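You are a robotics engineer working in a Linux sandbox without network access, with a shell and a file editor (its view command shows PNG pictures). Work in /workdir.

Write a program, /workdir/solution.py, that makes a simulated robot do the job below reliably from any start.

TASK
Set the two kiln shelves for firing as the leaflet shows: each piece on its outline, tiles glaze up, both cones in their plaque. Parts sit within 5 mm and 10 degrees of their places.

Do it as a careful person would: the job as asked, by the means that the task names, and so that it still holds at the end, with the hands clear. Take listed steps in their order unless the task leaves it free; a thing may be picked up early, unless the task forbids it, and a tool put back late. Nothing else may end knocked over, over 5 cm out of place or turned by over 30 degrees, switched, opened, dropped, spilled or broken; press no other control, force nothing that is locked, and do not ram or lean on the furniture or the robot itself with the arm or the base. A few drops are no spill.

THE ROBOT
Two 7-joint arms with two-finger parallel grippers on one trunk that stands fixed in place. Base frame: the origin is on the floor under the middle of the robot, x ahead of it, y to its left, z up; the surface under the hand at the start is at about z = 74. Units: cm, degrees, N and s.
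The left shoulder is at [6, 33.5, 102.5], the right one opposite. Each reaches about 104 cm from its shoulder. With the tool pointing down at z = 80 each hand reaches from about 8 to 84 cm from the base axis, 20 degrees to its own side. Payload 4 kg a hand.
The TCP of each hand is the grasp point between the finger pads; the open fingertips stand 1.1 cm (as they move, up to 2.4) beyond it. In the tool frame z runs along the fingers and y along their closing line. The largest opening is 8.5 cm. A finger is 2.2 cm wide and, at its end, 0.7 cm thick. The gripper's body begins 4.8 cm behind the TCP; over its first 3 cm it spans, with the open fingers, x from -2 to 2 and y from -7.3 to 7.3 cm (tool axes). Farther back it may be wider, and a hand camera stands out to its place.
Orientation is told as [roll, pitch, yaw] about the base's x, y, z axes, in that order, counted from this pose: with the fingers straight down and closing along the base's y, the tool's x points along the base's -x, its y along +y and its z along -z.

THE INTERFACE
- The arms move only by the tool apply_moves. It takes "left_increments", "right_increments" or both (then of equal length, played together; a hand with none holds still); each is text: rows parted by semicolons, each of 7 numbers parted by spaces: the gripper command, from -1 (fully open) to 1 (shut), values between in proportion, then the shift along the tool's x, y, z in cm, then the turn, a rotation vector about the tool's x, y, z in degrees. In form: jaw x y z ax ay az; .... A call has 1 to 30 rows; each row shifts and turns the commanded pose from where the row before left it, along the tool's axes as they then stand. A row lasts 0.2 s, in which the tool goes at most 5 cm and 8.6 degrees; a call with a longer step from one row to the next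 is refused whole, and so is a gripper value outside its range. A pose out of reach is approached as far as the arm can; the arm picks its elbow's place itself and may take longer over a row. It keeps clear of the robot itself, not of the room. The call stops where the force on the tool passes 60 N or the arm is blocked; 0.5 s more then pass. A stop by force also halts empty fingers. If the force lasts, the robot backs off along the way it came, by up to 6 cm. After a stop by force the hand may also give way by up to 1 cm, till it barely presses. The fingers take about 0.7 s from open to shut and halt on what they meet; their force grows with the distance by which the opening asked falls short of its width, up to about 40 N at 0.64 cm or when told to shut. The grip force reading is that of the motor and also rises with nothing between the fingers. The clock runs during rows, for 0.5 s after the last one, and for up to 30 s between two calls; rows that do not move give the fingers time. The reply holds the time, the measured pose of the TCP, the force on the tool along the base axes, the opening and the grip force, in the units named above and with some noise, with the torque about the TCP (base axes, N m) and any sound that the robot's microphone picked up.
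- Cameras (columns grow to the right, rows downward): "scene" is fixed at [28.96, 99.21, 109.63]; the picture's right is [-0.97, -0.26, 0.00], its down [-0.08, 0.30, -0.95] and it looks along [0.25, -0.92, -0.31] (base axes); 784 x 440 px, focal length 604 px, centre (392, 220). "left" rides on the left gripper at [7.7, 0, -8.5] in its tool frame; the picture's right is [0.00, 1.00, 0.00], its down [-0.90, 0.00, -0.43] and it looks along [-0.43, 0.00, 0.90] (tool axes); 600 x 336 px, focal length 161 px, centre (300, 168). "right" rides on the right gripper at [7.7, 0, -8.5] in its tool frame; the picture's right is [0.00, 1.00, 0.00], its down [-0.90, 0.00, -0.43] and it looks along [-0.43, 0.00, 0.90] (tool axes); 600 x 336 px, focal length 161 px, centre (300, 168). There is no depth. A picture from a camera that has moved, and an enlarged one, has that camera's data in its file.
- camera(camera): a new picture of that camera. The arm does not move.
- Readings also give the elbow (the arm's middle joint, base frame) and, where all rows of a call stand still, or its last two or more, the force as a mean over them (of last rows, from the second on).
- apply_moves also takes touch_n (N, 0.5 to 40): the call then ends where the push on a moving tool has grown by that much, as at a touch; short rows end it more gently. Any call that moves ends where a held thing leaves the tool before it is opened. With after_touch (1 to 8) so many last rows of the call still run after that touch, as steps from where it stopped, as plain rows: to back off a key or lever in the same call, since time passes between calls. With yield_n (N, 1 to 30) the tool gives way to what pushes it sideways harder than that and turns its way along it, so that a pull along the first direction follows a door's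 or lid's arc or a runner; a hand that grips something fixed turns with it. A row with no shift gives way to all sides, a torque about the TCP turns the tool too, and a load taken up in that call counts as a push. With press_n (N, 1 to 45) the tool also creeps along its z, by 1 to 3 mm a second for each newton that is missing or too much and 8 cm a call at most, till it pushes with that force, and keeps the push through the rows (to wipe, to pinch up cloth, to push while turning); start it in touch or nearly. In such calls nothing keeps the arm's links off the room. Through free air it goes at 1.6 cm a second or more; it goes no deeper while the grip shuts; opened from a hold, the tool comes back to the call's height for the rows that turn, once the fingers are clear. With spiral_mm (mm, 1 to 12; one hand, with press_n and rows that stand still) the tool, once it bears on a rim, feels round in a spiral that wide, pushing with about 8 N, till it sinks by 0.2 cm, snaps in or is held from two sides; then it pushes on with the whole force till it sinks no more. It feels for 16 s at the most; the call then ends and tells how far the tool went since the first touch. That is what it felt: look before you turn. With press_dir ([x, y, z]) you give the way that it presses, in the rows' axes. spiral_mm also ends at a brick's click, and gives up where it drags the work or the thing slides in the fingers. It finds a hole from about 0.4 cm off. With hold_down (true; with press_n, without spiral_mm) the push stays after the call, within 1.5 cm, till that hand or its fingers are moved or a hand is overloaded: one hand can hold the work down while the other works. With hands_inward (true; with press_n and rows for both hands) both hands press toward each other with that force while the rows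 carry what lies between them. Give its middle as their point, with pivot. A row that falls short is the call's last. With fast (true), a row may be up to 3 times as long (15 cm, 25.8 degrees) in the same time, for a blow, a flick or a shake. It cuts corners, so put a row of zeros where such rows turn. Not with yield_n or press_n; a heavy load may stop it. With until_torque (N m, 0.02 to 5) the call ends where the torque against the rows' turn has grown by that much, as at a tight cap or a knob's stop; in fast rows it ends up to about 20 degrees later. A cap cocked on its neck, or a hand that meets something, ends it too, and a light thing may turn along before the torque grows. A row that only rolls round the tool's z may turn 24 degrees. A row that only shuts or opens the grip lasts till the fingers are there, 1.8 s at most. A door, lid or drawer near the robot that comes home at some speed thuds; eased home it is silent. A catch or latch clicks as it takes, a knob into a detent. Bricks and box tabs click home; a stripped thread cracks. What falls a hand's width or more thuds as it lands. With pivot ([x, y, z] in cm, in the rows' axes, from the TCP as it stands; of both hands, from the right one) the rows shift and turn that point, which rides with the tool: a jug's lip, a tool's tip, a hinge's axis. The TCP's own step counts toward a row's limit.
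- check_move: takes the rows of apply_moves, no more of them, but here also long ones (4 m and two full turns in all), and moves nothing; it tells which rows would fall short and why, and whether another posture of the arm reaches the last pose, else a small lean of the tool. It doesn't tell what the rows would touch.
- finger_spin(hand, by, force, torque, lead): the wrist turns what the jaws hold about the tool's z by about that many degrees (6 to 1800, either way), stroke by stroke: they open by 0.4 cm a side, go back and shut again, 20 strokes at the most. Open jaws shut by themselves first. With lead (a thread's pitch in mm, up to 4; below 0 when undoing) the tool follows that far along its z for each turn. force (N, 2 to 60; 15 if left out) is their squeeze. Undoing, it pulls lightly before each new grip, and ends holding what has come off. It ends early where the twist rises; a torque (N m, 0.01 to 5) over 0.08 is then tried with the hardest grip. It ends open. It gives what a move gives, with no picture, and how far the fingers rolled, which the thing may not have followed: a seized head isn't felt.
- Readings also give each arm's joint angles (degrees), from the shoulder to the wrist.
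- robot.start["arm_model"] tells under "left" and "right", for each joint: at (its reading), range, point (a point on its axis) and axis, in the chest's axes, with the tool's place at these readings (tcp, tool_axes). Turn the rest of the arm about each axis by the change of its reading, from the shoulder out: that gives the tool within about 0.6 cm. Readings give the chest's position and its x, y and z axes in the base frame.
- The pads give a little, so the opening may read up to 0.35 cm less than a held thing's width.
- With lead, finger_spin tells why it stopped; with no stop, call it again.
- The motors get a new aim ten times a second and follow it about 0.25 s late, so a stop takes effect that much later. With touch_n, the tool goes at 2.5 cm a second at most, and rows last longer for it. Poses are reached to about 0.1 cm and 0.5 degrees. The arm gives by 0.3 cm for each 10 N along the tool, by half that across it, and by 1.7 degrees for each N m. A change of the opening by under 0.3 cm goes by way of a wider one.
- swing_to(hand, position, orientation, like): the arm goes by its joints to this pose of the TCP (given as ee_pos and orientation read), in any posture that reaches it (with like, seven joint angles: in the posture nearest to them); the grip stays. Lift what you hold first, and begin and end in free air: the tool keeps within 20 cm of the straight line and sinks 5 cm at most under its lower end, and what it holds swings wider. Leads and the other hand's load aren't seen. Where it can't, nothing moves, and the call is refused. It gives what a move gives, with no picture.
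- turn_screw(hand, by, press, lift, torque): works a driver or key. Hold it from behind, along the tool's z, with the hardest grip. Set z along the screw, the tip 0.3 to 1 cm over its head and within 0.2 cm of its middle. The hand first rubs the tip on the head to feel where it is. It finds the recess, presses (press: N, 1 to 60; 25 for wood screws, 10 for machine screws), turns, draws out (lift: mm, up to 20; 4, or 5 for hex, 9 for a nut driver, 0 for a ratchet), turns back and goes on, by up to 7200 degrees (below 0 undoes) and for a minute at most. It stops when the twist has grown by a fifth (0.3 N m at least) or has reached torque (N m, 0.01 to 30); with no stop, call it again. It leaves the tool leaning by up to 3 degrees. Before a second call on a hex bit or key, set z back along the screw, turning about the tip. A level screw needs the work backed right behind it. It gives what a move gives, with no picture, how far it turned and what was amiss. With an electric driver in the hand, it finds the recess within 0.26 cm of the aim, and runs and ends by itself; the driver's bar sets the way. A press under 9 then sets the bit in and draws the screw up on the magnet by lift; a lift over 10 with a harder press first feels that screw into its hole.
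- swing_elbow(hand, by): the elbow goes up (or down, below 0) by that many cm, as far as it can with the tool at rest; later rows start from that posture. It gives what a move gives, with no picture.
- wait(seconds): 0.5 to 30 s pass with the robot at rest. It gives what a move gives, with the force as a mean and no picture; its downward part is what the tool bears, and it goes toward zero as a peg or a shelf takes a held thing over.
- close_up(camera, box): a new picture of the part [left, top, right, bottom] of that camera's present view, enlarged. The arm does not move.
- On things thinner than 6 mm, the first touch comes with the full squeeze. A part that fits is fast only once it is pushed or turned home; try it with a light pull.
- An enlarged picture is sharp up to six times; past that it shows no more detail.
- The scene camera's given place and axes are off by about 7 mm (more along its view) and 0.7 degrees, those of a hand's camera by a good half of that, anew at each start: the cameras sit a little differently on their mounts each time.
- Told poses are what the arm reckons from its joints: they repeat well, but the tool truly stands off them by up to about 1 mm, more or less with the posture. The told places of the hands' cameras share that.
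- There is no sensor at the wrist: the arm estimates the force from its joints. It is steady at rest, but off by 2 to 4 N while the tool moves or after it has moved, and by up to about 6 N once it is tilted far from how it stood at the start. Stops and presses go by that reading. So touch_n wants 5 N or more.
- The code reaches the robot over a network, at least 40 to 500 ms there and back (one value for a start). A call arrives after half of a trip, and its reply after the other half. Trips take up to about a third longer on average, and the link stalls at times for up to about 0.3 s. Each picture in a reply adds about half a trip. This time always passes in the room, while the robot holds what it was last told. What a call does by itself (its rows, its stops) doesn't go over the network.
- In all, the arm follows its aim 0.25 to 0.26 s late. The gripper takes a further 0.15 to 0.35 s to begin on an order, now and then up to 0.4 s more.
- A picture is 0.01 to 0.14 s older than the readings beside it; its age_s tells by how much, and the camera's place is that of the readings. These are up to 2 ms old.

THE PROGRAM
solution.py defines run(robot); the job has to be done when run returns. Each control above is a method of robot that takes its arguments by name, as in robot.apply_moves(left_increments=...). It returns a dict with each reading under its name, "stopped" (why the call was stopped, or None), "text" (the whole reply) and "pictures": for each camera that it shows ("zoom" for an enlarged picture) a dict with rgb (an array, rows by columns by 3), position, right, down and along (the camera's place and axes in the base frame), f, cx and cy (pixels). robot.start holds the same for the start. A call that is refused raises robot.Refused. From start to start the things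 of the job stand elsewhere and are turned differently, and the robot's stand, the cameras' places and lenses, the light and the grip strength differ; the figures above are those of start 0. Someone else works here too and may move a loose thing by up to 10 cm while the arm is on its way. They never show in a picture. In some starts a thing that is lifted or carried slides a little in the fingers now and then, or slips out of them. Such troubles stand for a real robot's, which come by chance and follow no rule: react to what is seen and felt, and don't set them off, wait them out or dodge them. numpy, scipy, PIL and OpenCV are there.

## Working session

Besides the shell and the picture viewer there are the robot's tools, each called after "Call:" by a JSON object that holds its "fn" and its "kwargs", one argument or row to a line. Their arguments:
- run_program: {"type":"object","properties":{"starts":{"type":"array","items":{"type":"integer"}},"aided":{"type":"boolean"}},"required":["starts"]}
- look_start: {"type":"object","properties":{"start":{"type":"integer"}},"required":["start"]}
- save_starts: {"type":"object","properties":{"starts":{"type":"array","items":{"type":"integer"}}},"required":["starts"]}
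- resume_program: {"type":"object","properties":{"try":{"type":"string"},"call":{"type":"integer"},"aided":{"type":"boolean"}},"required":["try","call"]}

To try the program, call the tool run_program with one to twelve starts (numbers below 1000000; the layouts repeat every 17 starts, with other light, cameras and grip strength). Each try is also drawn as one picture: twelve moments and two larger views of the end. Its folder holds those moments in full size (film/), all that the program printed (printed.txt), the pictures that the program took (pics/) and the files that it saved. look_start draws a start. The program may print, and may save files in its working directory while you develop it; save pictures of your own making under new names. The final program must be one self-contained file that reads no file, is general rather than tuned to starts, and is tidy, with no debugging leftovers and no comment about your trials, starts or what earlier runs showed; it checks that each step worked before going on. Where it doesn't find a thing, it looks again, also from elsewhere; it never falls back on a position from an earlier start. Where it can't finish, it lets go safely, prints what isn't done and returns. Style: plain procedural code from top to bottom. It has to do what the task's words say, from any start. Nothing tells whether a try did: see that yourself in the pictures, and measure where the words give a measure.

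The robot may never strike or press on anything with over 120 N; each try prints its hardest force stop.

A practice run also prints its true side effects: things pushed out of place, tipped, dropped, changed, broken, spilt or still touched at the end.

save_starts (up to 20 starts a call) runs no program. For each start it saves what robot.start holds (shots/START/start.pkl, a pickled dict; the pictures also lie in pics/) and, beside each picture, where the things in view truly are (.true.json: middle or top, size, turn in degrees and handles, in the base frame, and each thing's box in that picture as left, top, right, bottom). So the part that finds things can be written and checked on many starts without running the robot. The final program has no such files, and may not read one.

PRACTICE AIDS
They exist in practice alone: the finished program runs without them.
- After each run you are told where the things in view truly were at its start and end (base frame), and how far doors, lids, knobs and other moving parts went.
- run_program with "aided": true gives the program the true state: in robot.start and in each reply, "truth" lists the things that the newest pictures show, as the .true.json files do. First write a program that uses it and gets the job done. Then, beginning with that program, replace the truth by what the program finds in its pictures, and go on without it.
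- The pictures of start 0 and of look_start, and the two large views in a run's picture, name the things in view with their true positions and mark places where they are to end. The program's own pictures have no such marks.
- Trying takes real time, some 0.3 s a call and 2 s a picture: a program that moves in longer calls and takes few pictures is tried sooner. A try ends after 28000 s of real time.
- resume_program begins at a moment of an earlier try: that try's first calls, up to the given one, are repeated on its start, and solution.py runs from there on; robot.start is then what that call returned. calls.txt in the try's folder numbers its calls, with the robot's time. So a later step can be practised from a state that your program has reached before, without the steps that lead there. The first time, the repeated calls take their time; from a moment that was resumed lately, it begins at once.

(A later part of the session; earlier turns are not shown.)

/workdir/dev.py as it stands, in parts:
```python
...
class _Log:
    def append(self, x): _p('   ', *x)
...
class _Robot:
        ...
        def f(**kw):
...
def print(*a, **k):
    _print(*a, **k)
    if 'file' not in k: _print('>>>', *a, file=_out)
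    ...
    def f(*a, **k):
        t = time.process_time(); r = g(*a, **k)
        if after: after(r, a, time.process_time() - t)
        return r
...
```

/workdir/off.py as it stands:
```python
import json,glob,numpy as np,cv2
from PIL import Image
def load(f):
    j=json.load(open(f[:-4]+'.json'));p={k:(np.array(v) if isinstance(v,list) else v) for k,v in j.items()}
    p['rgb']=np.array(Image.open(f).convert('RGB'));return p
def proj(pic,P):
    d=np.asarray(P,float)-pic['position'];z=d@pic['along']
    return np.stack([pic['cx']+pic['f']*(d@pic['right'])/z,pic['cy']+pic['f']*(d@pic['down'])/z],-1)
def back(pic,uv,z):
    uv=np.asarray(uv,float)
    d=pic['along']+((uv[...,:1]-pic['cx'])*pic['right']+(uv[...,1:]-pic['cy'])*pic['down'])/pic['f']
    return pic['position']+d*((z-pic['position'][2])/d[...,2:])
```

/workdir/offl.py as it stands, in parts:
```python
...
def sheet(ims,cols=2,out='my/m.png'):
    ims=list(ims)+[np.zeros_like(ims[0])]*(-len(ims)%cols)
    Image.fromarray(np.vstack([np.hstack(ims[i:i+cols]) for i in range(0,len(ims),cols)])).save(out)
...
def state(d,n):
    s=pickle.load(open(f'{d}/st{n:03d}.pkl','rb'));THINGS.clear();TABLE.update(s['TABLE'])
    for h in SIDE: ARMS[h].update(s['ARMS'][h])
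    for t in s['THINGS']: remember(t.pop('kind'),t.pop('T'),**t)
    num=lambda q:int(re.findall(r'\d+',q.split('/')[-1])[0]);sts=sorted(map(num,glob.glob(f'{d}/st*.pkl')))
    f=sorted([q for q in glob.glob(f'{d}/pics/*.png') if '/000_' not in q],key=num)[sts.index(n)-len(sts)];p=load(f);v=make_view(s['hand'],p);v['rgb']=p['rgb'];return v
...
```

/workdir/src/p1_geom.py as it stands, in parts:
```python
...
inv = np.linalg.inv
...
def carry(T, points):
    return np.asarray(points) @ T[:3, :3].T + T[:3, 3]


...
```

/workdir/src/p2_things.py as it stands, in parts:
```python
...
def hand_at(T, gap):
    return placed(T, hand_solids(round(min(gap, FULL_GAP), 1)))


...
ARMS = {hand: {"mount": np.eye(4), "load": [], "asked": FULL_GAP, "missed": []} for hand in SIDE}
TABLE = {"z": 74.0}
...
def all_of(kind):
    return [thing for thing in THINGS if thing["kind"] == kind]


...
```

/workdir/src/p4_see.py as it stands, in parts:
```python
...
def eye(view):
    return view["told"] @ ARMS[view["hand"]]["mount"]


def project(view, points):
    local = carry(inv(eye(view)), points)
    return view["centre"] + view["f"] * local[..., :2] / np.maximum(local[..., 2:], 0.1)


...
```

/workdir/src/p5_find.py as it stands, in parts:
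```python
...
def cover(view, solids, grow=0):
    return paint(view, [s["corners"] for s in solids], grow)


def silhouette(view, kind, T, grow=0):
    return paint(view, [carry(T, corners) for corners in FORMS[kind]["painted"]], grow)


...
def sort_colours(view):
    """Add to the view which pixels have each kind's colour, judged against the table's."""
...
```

View /workdir/my/m.png

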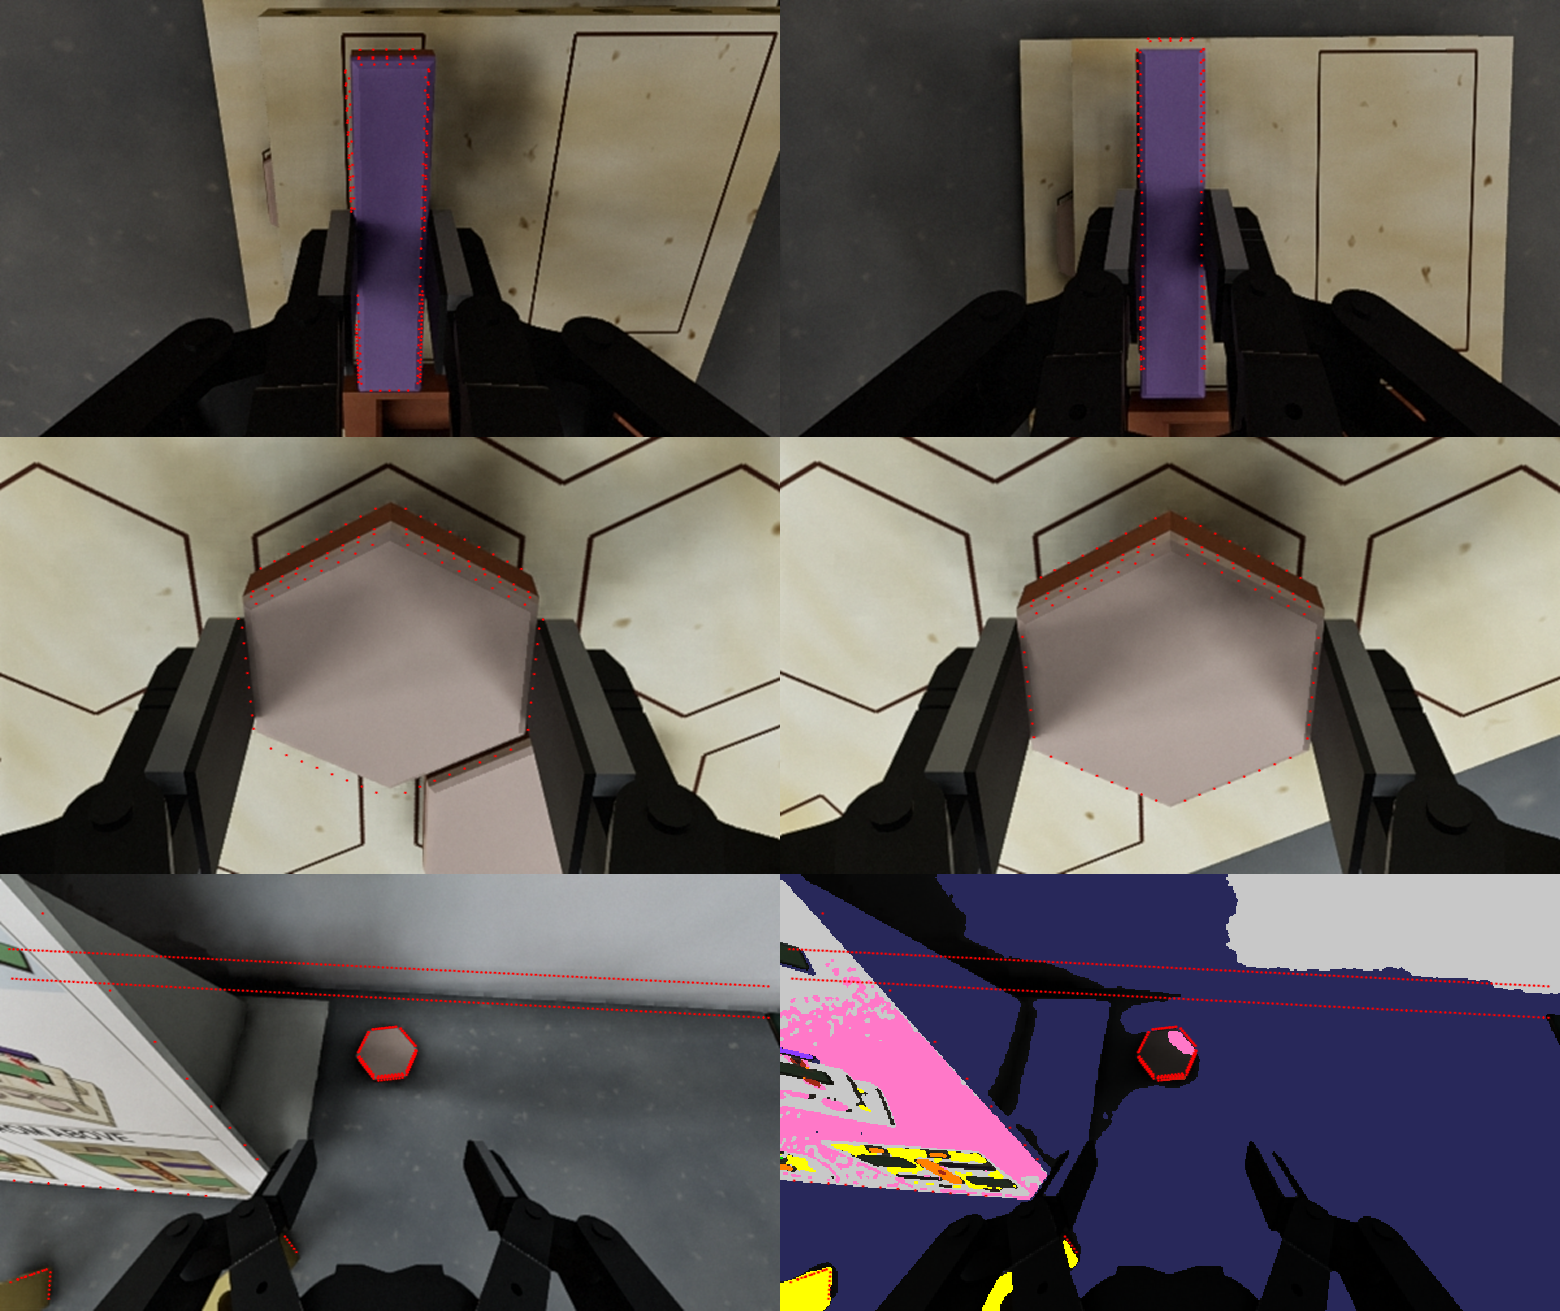

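```bash
cd /workdir && cat > t8.py <<'E'
from offl import *
ims=[]
for d,n in (('021_start18',283),('021_start18',269),('022_start21',59),('022_start21',162)):
    v=state('runs/'+d,n);im=cv2.resize(np.uint8((v['rgb']/255.)**.55*255),None,fx=1.3,fy=1.3,interpolation=cv2.INTER_CUBIC)
    a=ARMS[v['hand']]
    for k,s in enumerate(hand_at(a['at'],a['gap'])[:-1]):
        m=cv2.resize(np.uint8(cover(v,[s])),None,fx=1.3,fy=1.3)
        cv2.drawContours(im,cv2.findContours(m,0,1)[0],-1,(255,0,0) if k<8 else (0,255,0),1)
    ims.append(im)
sheet(ims,2)
sort_colours(v)
ratio=(v['image']+4)/(TABLE['right']+4);grey=ratio.mean(2);red=(ratio[...,0]-ratio[...,1])/grey;blue=(ratio[...,2]-ratio[...,1])/grey;light=np.log(grey)
h=max(all_of('hexagon'),key=lambda t:t['T'][0,3]);m=silhouette(v,'hexagon',h['T']);o=silhouette(v,'hexagon',h['T'],15)&~silhouette(v,'hexagon',h['T'],5)
for k in (m,o): print([np.percentile(q[k],[5,50,95]).round(3) for q in (red,blue,light)])
E
python3 t8.py
```

```text
[array([0.141, 0.168, 0.185]), array([-0.102, -0.09 , -0.074]), array([-0.313, -0.096,  0.17 ])]
[array([-0.023, -0.006,  0.011]), array([-0.035, -0.006,  0.006]), array([-1.461, -0.634, -0.185])]
```

View /workdir/my/m.png

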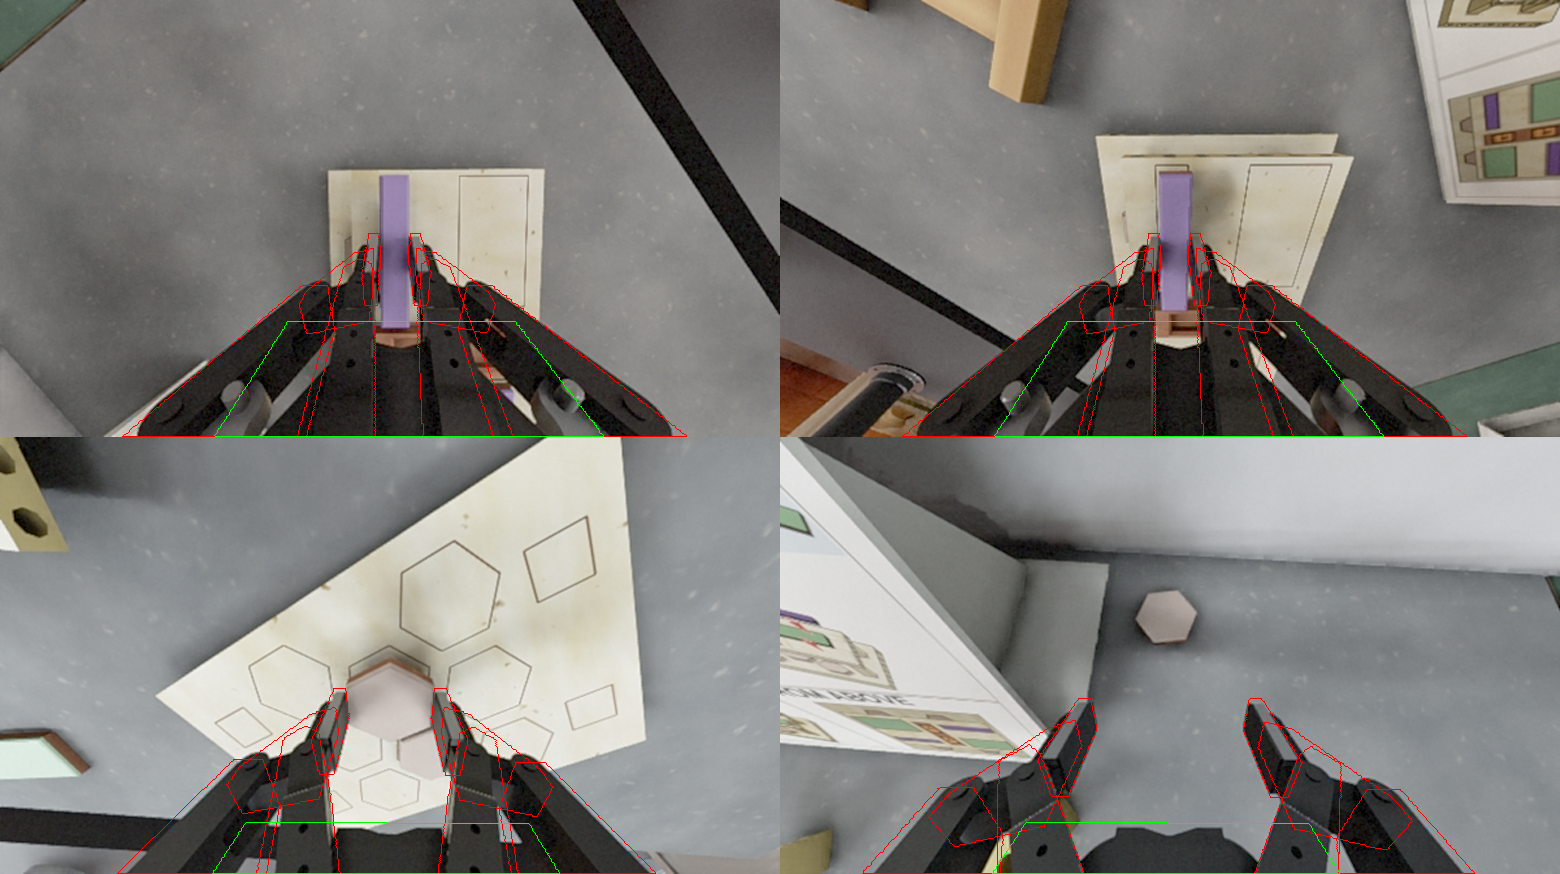

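```bash
cd /workdir && cat > t8.py <<'E'
from offl import *
A=[];B=[]
for d in sorted(glob.glob('runs/01[789]*')+glob.glob('runs/02[012]*')):
    sts=sorted(int(f[-7:-4]) for f in glob.glob(d+'/st???.pkl'))
    for n in (sts[0],sts[4]):
        v=state(d,n);a=ARMS[v['hand']]
        s=pickle.load(open(f'{d}/st{sts[-1]:03d}.pkl','rb'));a['mount']=s['ARMS'][v['hand']]['mount']
        C=inv(a['at'])@eye(v)
        c=project(v,carry(a['at'],[[2.5,1.4,-5.5]]))[0];col=v['image'][:,int(c[0])].mean(1)
        r=max([k for k in range(200,334) if col[k]>col[-3]+25],default=0)
        ray=C[:3,:3]@np.r_[(np.array([c[0],r+.5])-v['centre'])/v['f'],1]
        if r: print(d,v['hand'],C[:3,3].round(1),round(v['f']),r,'z at x=2,3,4:',[round(float(C[2,3]+ray[2]*(x-C[0,3])/ray[0]),2) for x in (1.5,2,3,4)])
E
python3 t8.py
```

```text
runs/017_start10 left [ 8.3  0.  -9. ] 161 273 z at x=2,3,4: [-4.86, -5.17, -5.78, -6.39]
runs/017_start10 right [ 7.5  0.1 -8.8] 161 277 z at x=2,3,4: [-5.28, -5.57, -6.16, -6.74]
runs/017_start11 left [ 7.8 -0.1 -8.4] 161 282 z at x=2,3,4: [-4.82, -5.1, -5.67, -6.23]
runs/017_start11 right [ 7.8 -0.1 -8.1] 161 301 z at x=2,3,4: [-5.22, -5.45, -5.91, -6.36]
runs/017_start13 left [ 8.2 -0.3 -8.6] 161 290 z at x=2,3,4: [-5.15, -5.41, -5.93, -6.45]
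runs/017_start13 right [ 7.5  0.2 -8. ] 161 303 z at x=2,3,4: [-5.23, -5.46, -5.92, -6.37]
runs/017_start4 left [ 7.8  0.1 -8.1] 161 283 z at x=2,3,4: [-4.54, -4.82, -5.39, -5.95]
runs/017_start4 right [ 7.5  0.1 -8.3] 161 291 z at x=2,3,4: [-5.3, -5.55, -6.05, -6.55]
runs/017_start5 left [ 8.1 -0.2 -8.5] 161 294 z at x=2,3,4: [-5.19, -5.44, -5.94, -6.43]
runs/017_start5 right [ 7.3  0.6 -8.4] 161 285 z at x=2,3,4: [-5.29, -5.56, -6.1, -6.64]
runs/017_start6 left [ 7.8 -0.2 -8.5] 161 291 z at x=2,3,4: [-5.24, -5.5, -6.02, -6.54]
runs/017_start6 right [ 7.4  0.1 -8.6] 161 285 z at x=2,3,4: [-5.43, -5.7, -6.24, -6.77]
runs/017_start7 left [ 7.5  0.2 -7.7] 161 282 z at x=2,3,4: [-4.45, -4.72, -5.27, -5.81]
runs/017_start7 right [ 7.9 -0.  -8.1] 161 300 z at x=2,3,4: [-5.11, -5.34, -5.8, -6.27]
runs/017_start8 left [ 7.4  0.1 -8.1] 161 280 z at x=2,3,4: [-4.79, -5.07, -5.64, -6.2]
runs/017_start8 right [ 7.4  0.2 -8.2] 161 294 z at x=2,3,4: [-5.35, -5.59, -6.07, -6.56]
runs/017_start9 left [ 7.7  0.  -8.6] 161 278 z at x=2,3,4: [-5.02, -5.31, -5.89, -6.47]
runs/017_start9 right [ 7.6 -0.2 -8.7] 161 286 z at x=2,3,4: [-5.46, -5.72, -6.25, -6.78]
runs/018_start14 left [ 7.5  0.  -8.9] 161 272 z at x=2,3,4: [-5.22, -5.53, -6.14, -6.75]
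runs/018_start14 right [ 8.3 -0.1 -8.4] 161 296 z at x=2,3,4: [-5.19, -5.43, -5.9, -6.38]
runs/018_start15 left [ 8.  -0.1 -9. ] 161 273 z at x=2,3,4: [-5.13, -5.43, -6.04, -6.64]
runs/018_start15 right [ 8.1 -0.1 -8.6] 161 298 z at x=2,3,4: [-5.36, -5.6, -6.08, -6.56]
runs/018_start16 left [ 7.2  0.2 -8.1] 161 281 z at x=2,3,4: [-4.83, -5.11, -5.68, -6.25]
runs/018_start16 right [ 7.4  0.3 -8.3] 161 292 z at x=2,3,4: [-5.24, -5.49, -6.0, -6.51]
runs/018_start2 left [ 7.9  0.  -8.1] 161 281 z at x=2,3,4: [-4.46, -4.74, -5.3, -5.87]
runs/018_start2 right [ 7.6  0.3 -8.2] 161 296 z at x=2,3,4: [-5.23, -5.48, -5.97, -6.46]
runs/019_start3 left [ 7.  -0.  -7.7] 161 305 z at x=2,3,4: [-5.32, -5.54, -5.98, -6.42]
runs/019_start3 right [ 7.1 -0.1 -8. ] 161 299 z at x=2,3,4: [-5.33, -5.57, -6.04, -6.52]
runs/019_start4 left [ 7.8  0.1 -8.2] 161 302 z at x=2,3,4: [-5.25, -5.48, -5.95, -6.43]
runs/019_start4 right [ 7.5  0.1 -8.3] 161 291 z at x=2,3,4: [-5.33, -5.58, -6.08, -6.59]
runs/020_start0 left [ 7.3  0.3 -8.6] 161 286 z at x=2,3,4: [-5.51, -5.78, -6.32, -6.86]
runs/020_start0 right [ 7.9 -0.3 -8.6] 161 292 z at x=2,3,4: [-5.3, -5.55, -6.06, -6.56]
runs/021_start18 left [ 7.8 -0.3 -9.4] 161 269 z at x=2,3,4: [-5.43, -5.75, -6.38, -7.0]
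runs/021_start18 right [ 8.  -0.3 -8.4] 161 295 z at x=2,3,4: [-5.28, -5.53, -6.01, -6.5]
runs/021_start20 left [ 7.5 -0.  -8.1] 161 302 z at x=2,3,4: [-5.34, -5.57, -6.03, -6.48]
runs/021_start20 right [ 7.3 -0.2 -7.6] 161 317 z at x=2,3,4: [-5.25, -5.45, -5.85, -6.25]
runs/022_start21 left [ 8.   0.1 -8.5] 161 292 z at x=2,3,4: [-5.19, -5.45, -5.96, -6.47]
runs/022_start21 right [ 8.1  0.1 -8.1] 161 310 z at x=2,3,4: [-5.28, -5.49, -5.92, -6.34]
```

```bash
cd /workdir && for d in $(ls runs | grep -E '^0(1[789]|2)'); do echo $d $(grep "^    mount" runs/$d/log.txt | sed -E 's/\] \[.*//; s/mount//; s/\[//' | awk '{printf "| cam %s %s %s rot %s %s  dz %s ", $1,$2,$3,$4,$5,$9}') $(grep -m1 -o "'z': np.float64([0-9.]\{5\}" runs/$d/log.txt); done; grep -h -o '"name": "bottom shelf"[^}]*foot_top_z": [^]]*' shots/*/pics/*scene.true.json | grep -o 'foot.*' | sort | uniq -c
```

```text
017_start10 | cam 0.01 -0.35 -0.94 rot 0.17 0.07 dz -0.11 | cam 0.11 0.33 -0.26 rot -0.14 0.06 dz -0.09 'z': np.float64(73.91
017_start11 | cam -0.08 -0.08 -0.02 rot 0.33 0.57 dz -0.13 | cam -0.07 -0.29 0.12 rot -0.19 -0.11 dz -0.1 'z': np.float64(73.90
017_start13 | cam -0.24 -0.27 -0.39 rot 0.45 0.43 dz 0.02 | cam 0.15 -0.07 0.44 rot 0.18 -0.05 dz -0.02 'z': np.float64(73.97
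017_start4 | cam 0. -0.25 0.21 rot 0.65 -0.22 dz -0.2 | cam 0.17 0.2 0.17 rot -0.17 0.38 dz -0.13 'z': np.float64(73.87
017_start5 | cam -0.18 -0.28 -0.21 rot 0.18 -0.3 dz 0.04 | cam 0.54 0.34 0.08 rot 0. 0.18 dz -0.12 'z': np.float64(73.88
017_start6 | cam -0.19 -0.02 -0.16 rot 0.59 0.2 dz -0.05 | cam 0.14 0.34 -0.06 rot -0.1 -0.41 dz 0.01 'z': np.float64(74.01
017_start7 | cam 0.17 -0.16 0.76 rot -0.29 0.42 dz 0.13 | cam -0.04 -0.27 0.22 rot -0.12 -0.63 dz -0.17 'z': np.float64(73.83
017_start8 | cam 0.14 0.07 0.37 rot -0.2 0.12 dz -0.02 | cam 0.17 0.22 0.38 rot -0.28 0.53 dz -0.05 'z': np.float64(73.94
017_start9 | cam -0.02 0.02 -0.26 rot 0.2 -0.29 dz 0.05 | cam -0.16 0.23 -0.21 rot -0.22 -0.03 dz 0.03 'z': np.float64(74.03
018_start14 | cam -0.04 0.29 -0.42 rot -0. -0.22 dz 0.01 | cam -0.1 -0.54 -0.31 rot -0.4 -0.1 dz 0.02 'z': np.float64(74.02
018_start15 | cam -0.12 0.05 -0.67 rot 0.07 0.25 dz -0.01 | cam -0. -0.39 -0.34 rot 0.38 0.16 dz -0.03 'z': np.float64(73.96
018_start16 | cam 0.27 0.22 0.42 rot 0.33 -0.44 dz 0.04 | cam 0.26 0.22 0.2 rot 0.17 0.33 dz -0.1 'z': np.float64(73.89
018_start2 | cam 0. -0.38 0.18 rot 0.04 -0.22 dz -0.08 | cam 0.32 -0. 0.2 rot -0. -0.03 dz -0.07 'z': np.float64(73.92
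019_start3 | cam -0.05 0.29 0.87 rot -0.35 -0.38 dz -0.06 | cam -0.04 0.38 0.6 rot 0.28 0.03 dz -0.07 'z': np.float64(73.92
019_start4 | cam 0.04 -0.19 0.11 rot 0.7 -0.35 dz -0.07 | cam 0.15 0.21 0.12 rot -0.13 0.6 dz -0.06 'z': np.float64(73.93
020_start0 | cam 0.33 0.37 -0.1 rot 0.17 -0.47 dz -0.02 | cam -0.3 -0.11 -0.25 rot 0.14 -0.12 dz -0.12 'z': np.float64(73.88
021_start18 | cam -0.35 0.25 -0.95 rot -0.02 0.05 dz -0. | cam -0.24 -0.2 -0.12 rot -0.08 0.13 dz -0.09 'z': np.float64(73.90
021_start20 | cam 0.04 -0.01 0.36 rot -0.17 -0.33 dz -0.12 | cam -0.2 -0.02 0.89 rot 0.26 0.49 dz -0.11 'z': np.float64(73.89
022_start21 | cam 0.09 -0.16 -0.16 rot 0.27 -0.32 dz -0.1 | cam 0.09 -0.53 0.1 rot 0.09 -0.36 dz -0.02 'z': np.float64(73.98
     37 foot_top_z": [74.0, 76.2
```

```bash
cd /workdir; wc -l src/*.py; cat build.sh; cat src/p1_geom.py src/p2_things.py
```

```text
  134 src/p1_geom.py
  176 src/p2_things.py
  156 src/p3_move.py
  179 src/p4_see.py
  234 src/p5_find.py
  155 src/p6_plan.py
  376 src/p7_pieces.py
  176 src/p8_shelf.py
   31 src/p9_run.py
 1617 total
#!/bin/bash
# ./build.sh [final]
cd /workdir
if [ "$1" = final ]; then cat src/p*.py | grep -v '^ *LOG\.append' | python3 -c "import sys;print(sys.stdin.read().replace('LOG = []\n\n\n','').rstrip())" > solution.py
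else cat src/p*.py dev.py $1 > solution.py; fi
python3 -m py_compile solution.py && wc -l solution.py
"""Loads two kiln shelves as the leaflet shows: hexagons, props, upper shelf, plaque, tiles and cones.

The hand cameras find every piece. Each one is looked at before it is picked, again in the fingers over
its outline, and once more after it is let go. Both hands together carry the upper shelf.
"""
from functools import lru_cache
from itertools import product

import cv2
import numpy as np
from scipy.optimize import nnls
from scipy.spatial import ConvexHull
from scipy.spatial.transform import Rotation

# ---------------------------------------------------------------- poses (4 x 4 matrices; cm and degrees)

UP = np.array([0.0, 0.0, 1.0])
inv = np.linalg.inv
norm = np.linalg.norm


def pose(x=0.0, y=0.0, z=0.0, yaw=0.0, pitch=0.0, roll=0.0):
    T = np.eye(4)
    T[:3, :3] = Rotation.from_euler("xyz", [roll, pitch, yaw], degrees=True).as_matrix()
    T[:3, 3] = x, y, z
    return T


def twist(v):
    """The pose of a shift and a rotation vector."""
    T = np.eye(4)
    T[:3, :3] = Rotation.from_rotvec(v[3:], degrees=True).as_matrix()
    T[:3, 3] = v[:3]
    return T


def untwist(T):
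    return np.r_[T[:3, 3], Rotation.from_matrix(T[:3, :3]).as_rotvec(degrees=True)]


def apart(A, B):
    """The distance and the angle between two poses."""
    return norm(untwist(inv(A) @ B).reshape(2, 3), axis=1)


def moved(T, shift):
    T = T.copy()
    T[:3, 3] += shift
    return T


def carry(T, points):
    return np.asarray(points) @ T[:3, :3].T + T[:3, 3]


def bearing(way):
    return np.degrees(np.arctan2(way[1], way[0]))


def heading(angle):
    return np.array([np.cos(np.radians(angle)), np.sin(np.radians(angle)), 0.0])


def tilt_of(T):
    return np.degrees(np.arccos(np.clip(T[2, 2], -1, 1)))


def wrap(angle, period=360.0):
    return (angle + period / 2) % period - period / 2


def tool_pose(x, y, z, facing, pitch=0.0, roll=0.0):
    """Fingers down, the camera on the side `facing`; pitch swings the fingertips toward that side."""
    return pose(x, y, z, facing, -pitch, roll + 180)


def tool_numbers(T):
    roll, pitch, facing = Rotation.from_matrix(T[:3, :3]).as_euler("xyz", degrees=True)
    return np.r_[T[:3, 3], facing, -pitch, wrap(roll - 180)]


# ---------------------------------------------------------------- convex solids

def rect(length, width, z, x=0.0, y=0.0):
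    return np.array([[x + a * length / 2, y + b * width / 2, z] for a, b in ((1, 1), (-1, 1), (-1, -1), (1, -1))])


def polygon(sides, radius, z, x=0.0, y=0.0):
    a = np.arange(sides) * 2 * np.pi / sides
    return np.c_[x + radius * np.cos(a), y + radius * np.sin(a), np.full(sides, z)]


def ring(corners):
    return list(zip(corners, np.roll(corners, -1, axis=0)))


def prism(foot, top):
    return ring(foot) + ring(top) + list(zip(foot, top))


def solid(*corners):
    corners = np.vstack(corners)
    return {"corners": corners, "planes": np.unique(ConvexHull(corners).equations.round(6), axis=0)}


def placed(T, solids):
    back = inv(T)
    return [{"corners": carry(T, s["corners"]), "planes": s["planes"] @ back} for s in solids]


def levels(solids):
    """The lowest and the highest z of the solids."""
    z = np.concatenate([s["corners"][:, 2] for s in solids])
    return z.min(), z.max()


def beyond_faces(solids, others):
    """For each pair, how far the other solid lies outside the face that parts them best."""
    planes = np.vstack([s["planes"] for s in solids])
    heights = planes[:, :3] @ np.vstack([s["corners"] for s in others]).T + planes[:, 3:]
    least = np.minimum.reduceat(heights, np.cumsum([0] + [len(s["corners"]) for s in others[:-1]]), axis=1)
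    return np.maximum.reduceat(least, np.cumsum([0] + [len(s["planes"]) for s in solids[:-1]]), axis=0)


def distances(solids, others):
    """The gap between each pair of solids: exact where it is small, else a lower bound."""
    gaps = np.maximum(beyond_faces(solids, others), beyond_faces(others, solids).T)
    for i, k in zip(*np.nonzero(gaps < 1.5)):
        links = (solids[i]["corners"][:, None] - others[k]["corners"]).reshape(-1, 3)
        mix = nnls(np.vstack([links.T, np.ones(len(links))]), np.r_[0, 0, 0, 1.0], maxiter=1000)[0]
        gaps[i, k] = norm(mix @ links) / mix.sum()
    return gaps


# ---------------------------------------------------------------- the kit (origins at the middle of the foot)

def dots(segments, spacing):
    """Points along the segments, with the segments' directions."""
    points, ways = [], []
    for a, b in segments:
        n = max(1, round(norm(b - a) / spacing) - 1)
        points += [a + (b - a) * (k + 1) / (n + 1) for k in range(n)]
        ways += [(b - a) / norm(b - a)] * n
    return np.array(points).reshape(-1, 3), np.array(ways).reshape(-1, 3)


def shape(solids, edges=(), lines=(), bevels=(), rims=(), feet=(), spacing=0.3, **facts):
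    """A form: its solids, and what to look for in pictures.

    Lines are drawn ones, bevels show only in outline, rims are brighter on their inner side and feet darker."""
    groups = edges, lines, bevels, rims, feet
    points, ways = dots([segment for group in groups for segment in group], spacing)
    sort = np.repeat(["edge", "line", "bevel", "rim", "foot"], [len(dots(group, spacing)[0]) for group in groups])
    return {"solids": solids, "opaque": solids, "painted": [s["corners"] for s in solids],
            "points": points, "ways": ways, "sort": sort, **facts}


def shelf_shape(length, width, height, outlines):
    top = rect(length, width, height)
    lines = [line for outline in outlines for line in ring(outline + height * UP)]
    return shape([solid(top, rect(length, width, 0))], rims=ring(top), lines=lines, spacing=0.7,
                 size=(length, width, height), turns=2)


def tile_shape(foot, top, **facts):
    """A bare wall up to the rim, then glaze, with a bevel from the shoulder to the top."""
    rim, shoulder = foot + 0.72 * UP, foot + 0.88 * UP
    return shape([solid(foot, shoulder, top)], bevels=ring(shoulder) + ring(top), rims=ring(rim), feet=ring(foot),
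                 painted=[np.vstack([rim, top])], foot=foot, bite=0.22, **facts)


HEXAGON_SPOTS = [(0, 3.342), (0, -3.342), *product((5.786, -5.786), [0]), *product((5.786, -5.786), (6.684, -6.684))]
PROP_SPOTS = list(product((11.77, -11.77), (5.586, -5.586)))
LINER_SPOTS = [(8.278, 4.19), (-8.278, -4.19)]
OBLONG_SPOTS = [(8.278, -3.591), (-8.278, 3.591)]
POCKET_SPOTS = [(2.8, 0), (-2.8, 0)]
STAND_HEIGHT = 3.5
PROP = rect(2.69, 2.69, 0), rect(2.69, 2.69, 5.05)
PLAQUE = rect(11.2, 3.4, 0), rect(11.2, 3.4, 1.2)
POCKETS = [edge for s in POCKET_SPOTS for edge in ring(rect(3.34, 2.74, 1.2, *s)) + ring(rect(2.94, 2.34, 1, *s))]
CARD = np.array([[15.2, 21.05, 26.5], [0, 21.05, 0.3], [0, -21.05, 0.3], [15.2, -21.05, 26.5]])
CONE_BASE = rect(2.77, 2.17, 0), rect(2.77, 2.17, 1.92)
CONE_SPIRE = polygon(3, 0.77, 1.92, 0.11), polygon(3, 0.26, 6.18, 0.6)

# turns: how many ways round it fits. holds: the camera's side and the width between the fingers.
# bite: the fingertips' height over its foot. slack: how far from its middle it may be held.
FORMS = {
    "bottom shelf": shelf_shape(30, 22, 2.2, [polygon(6, 3.077, 0, *s) for s in HEXAGON_SPOTS]
                                + [rect(3.04, 3.04, 0, *s) for s in PROP_SPOTS]),
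    "upper shelf": shelf_shape(28, 15, 1.5, [rect(3.64, 11.42, 0)] + [rect(10.42, 2.14, 0, *s) for s in LINER_SPOTS]
                               + [rect(10.42, 5.335, 0, *s) for s in OBLONG_SPOTS]),
    "hexagon": tile_shape(polygon(6, 2.91, 0), polygon(6, 2.81, 1.03),
                          turns=6, holds=[(a, 5.08) for a in range(0, 360, 60)], slack=[0]),
    "liner": tile_shape(rect(10.12, 1.86, 0), rect(9.94, 1.68, 1.03),
                        turns=2, holds=[(0, 1.9), (180, 1.9)], slack=[0, 2, -2, 3.8, -3.8]),
    "oblong": tile_shape(rect(10.12, 5.04, 0), rect(9.94, 4.86, 1.03),
                         turns=2, holds=[(0, 5.08), (180, 5.08)], slack=[0, 2, -2]),
    "prop": shape([solid(*PROP)], prism(*PROP) + ring(polygon(12, 0.66, 5.05)),
                  turns=4, holds=[(a, 2.8) for a in range(0, 360, 90)], bite=2.0, slack=[0]),
    "plaque": shape([solid(*PLAQUE)], prism(*PLAQUE) + POCKETS, opaque=[solid(PLAQUE[0], PLAQUE[0] + UP)],
                    foot=PLAQUE[0], turns=2, holds=[(0, 3.4), (180, 3.4)], bite=0.22, slack=[0, 2, -2]),
    "cone": shape([solid(*CONE_BASE), solid(*CONE_SPIRE)], prism(*CONE_BASE) + prism(*CONE_SPIRE)[3:], spacing=0.2,
                  turns=1, holds=[(0, 2.2), (180, 2.2), (90, 2.8), (270, 2.8)], bite=1.05, slack=[0]),
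    "stand": shape([solid(rect(17.5, 12, 0), rect(17.5, 12, STAND_HEIGHT))]),
    "leaflet": shape([solid(rect(20.4, 42.1, 0, 10.2), CARD)], rims=ring(CARD)[:3], spacing=1.5),
    "wall": shape([solid(rect(4, 300, 0, 22.2), rect(4, 300, 80, 22.2))]),
}

# What each kind of piece goes on, and where on it.
SEATS = {
    "hexagon": ("bottom shelf", [pose(*s, 2.2) for s in HEXAGON_SPOTS]),
    "prop": ("bottom shelf", [pose(*s, 2.2) for s in PROP_SPOTS]),
    "upper shelf": ("bottom shelf", [pose(z=7.28)]),
    "plaque": ("upper shelf", [pose(z=1.5, yaw=90)]),
    "liner": ("upper shelf", [pose(*s, 1.5) for s in LINER_SPOTS]),
    "oblong": ("upper shelf", [pose(*s, 1.5) for s in OBLONG_SPOTS]),
    "cone": ("plaque", [pose(*s, 0.52) for s in POCKET_SPOTS]),
}
PIECES = ("prop", "plaque", "cone", "oblong", "liner", "hexagon")


def radius_of(kind):
    return norm(FORMS[kind]["solids"][0]["corners"][:, :2], axis=1).max()


# ---------------------------------------------------------------- the robot

SIDE = {"left": 1, "right": -1}
UPPER_ARM, FOREARM, WRIST_TO_TCP = 42.1, 31.4, 31.0
FULL_GAP = 8.5
HAND_BODY = [solid(rect(6, 6, -5.6), polygon(8, 4.8, -11), polygon(8, 4.8, -35), rect(3, 4, -8.5, -5)),
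             solid(rect(6, 6, -12.5, 7), rect(3, 5, -7, 8))]


def fingertip(gap):
    """How far the fingertips stand beyond the TCP."""
    return np.sqrt(5.75 ** 2 - (gap / 2 - 0.57) ** 2) - 3.3


@lru_cache(None)
def hand_solids(gap):
    """Both fingers with their links, then the palm and, last, the camera; in the tool's frame."""
    g, tip = gap / 2, fingertip(gap)
    bars = [(1.1, (g, tip), (g + 0.75, tip), (g, tip - 3.8), (g + 0.75, tip - 3.8)),
            (0.9, (g + 0.3, tip - 1.4), (g + 1.4, tip - 1.9), (g + 3.1, tip - 4.9), (g + 3.1, tip - 5.6), (g + 0.3, tip - 5)),
            (1.95, (g + 0.15, tip - 4.2), (g + 0.8, tip - 3.8), (g + 1.4, tip - 4.5), (2.2, -8), (0.7, -7.4)),
            (1.4, (g + 2, tip - 5), (g + 3.1, tip - 5), (6.9, -8.5), (6.2, -9.4), (3, -9))]
    finger = [solid([[s * half, y, z] for y, z in corners for s in (1, -1)]) for half, *corners in bars]
    return finger + placed(pose(yaw=180), finger) + HAND_BODY


def hand_at(T, gap):
    return placed(T, hand_solids(round(min(gap, FULL_GAP), 1)))


# ---------------------------------------------------------------- what is known so far

ARMS = {hand: {"mount": np.eye(4), "load": [], "asked": FULL_GAP, "missed": []} for hand in SIDE}
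TABLE = {"z": 74.0}
THINGS = []


def all_of(kind):
    return [thing for thing in THINGS if thing["kind"] == kind]


def the(kind):
    return next(iter(all_of(kind)), None)


def set_pose(thing, T):
    """A thing's bulk reaches down to the table: what is clear of it can be lowered there from above."""
    solids = placed(T, FORMS[thing["kind"]]["solids"])
    bulk = [solid(s["corners"] + 0.1 * UP, s["corners"] * [1, 1, 0]) for s in solids]
    thing.update(T=T, solids=solids, bulk=bulk)


def remember(kind, T, **facts):
    THINGS.append({"kind": kind, "lost": False, "seat": None, **facts})
    set_pose(THINGS[-1], T)
    return THINGS[-1]


def others(*things):
    return [other for other in THINGS if not any(other is thing for thing in things)]


def load_on(thing):
    """What is seated on this thing."""
    return [other for other in THINGS if other["seat"] is not None and SEATS[other["kind"]][0] == thing["kind"]]


def set_pose_with_load(thing, T):
    for other in load_on(thing):
        set_pose_with_load(other, T @ inv(thing["T"]) @ other["T"])
    set_pose(thing, T)


def forget(*things):
    THINGS[:] = others(*things)


def seats_of(kinds):
    return [(kind, seat) for kind in kinds for seat in range(len(SEATS[kind][1]))]


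def solids_of(things):
    return [s for thing in things for s in thing["solids"]]
```

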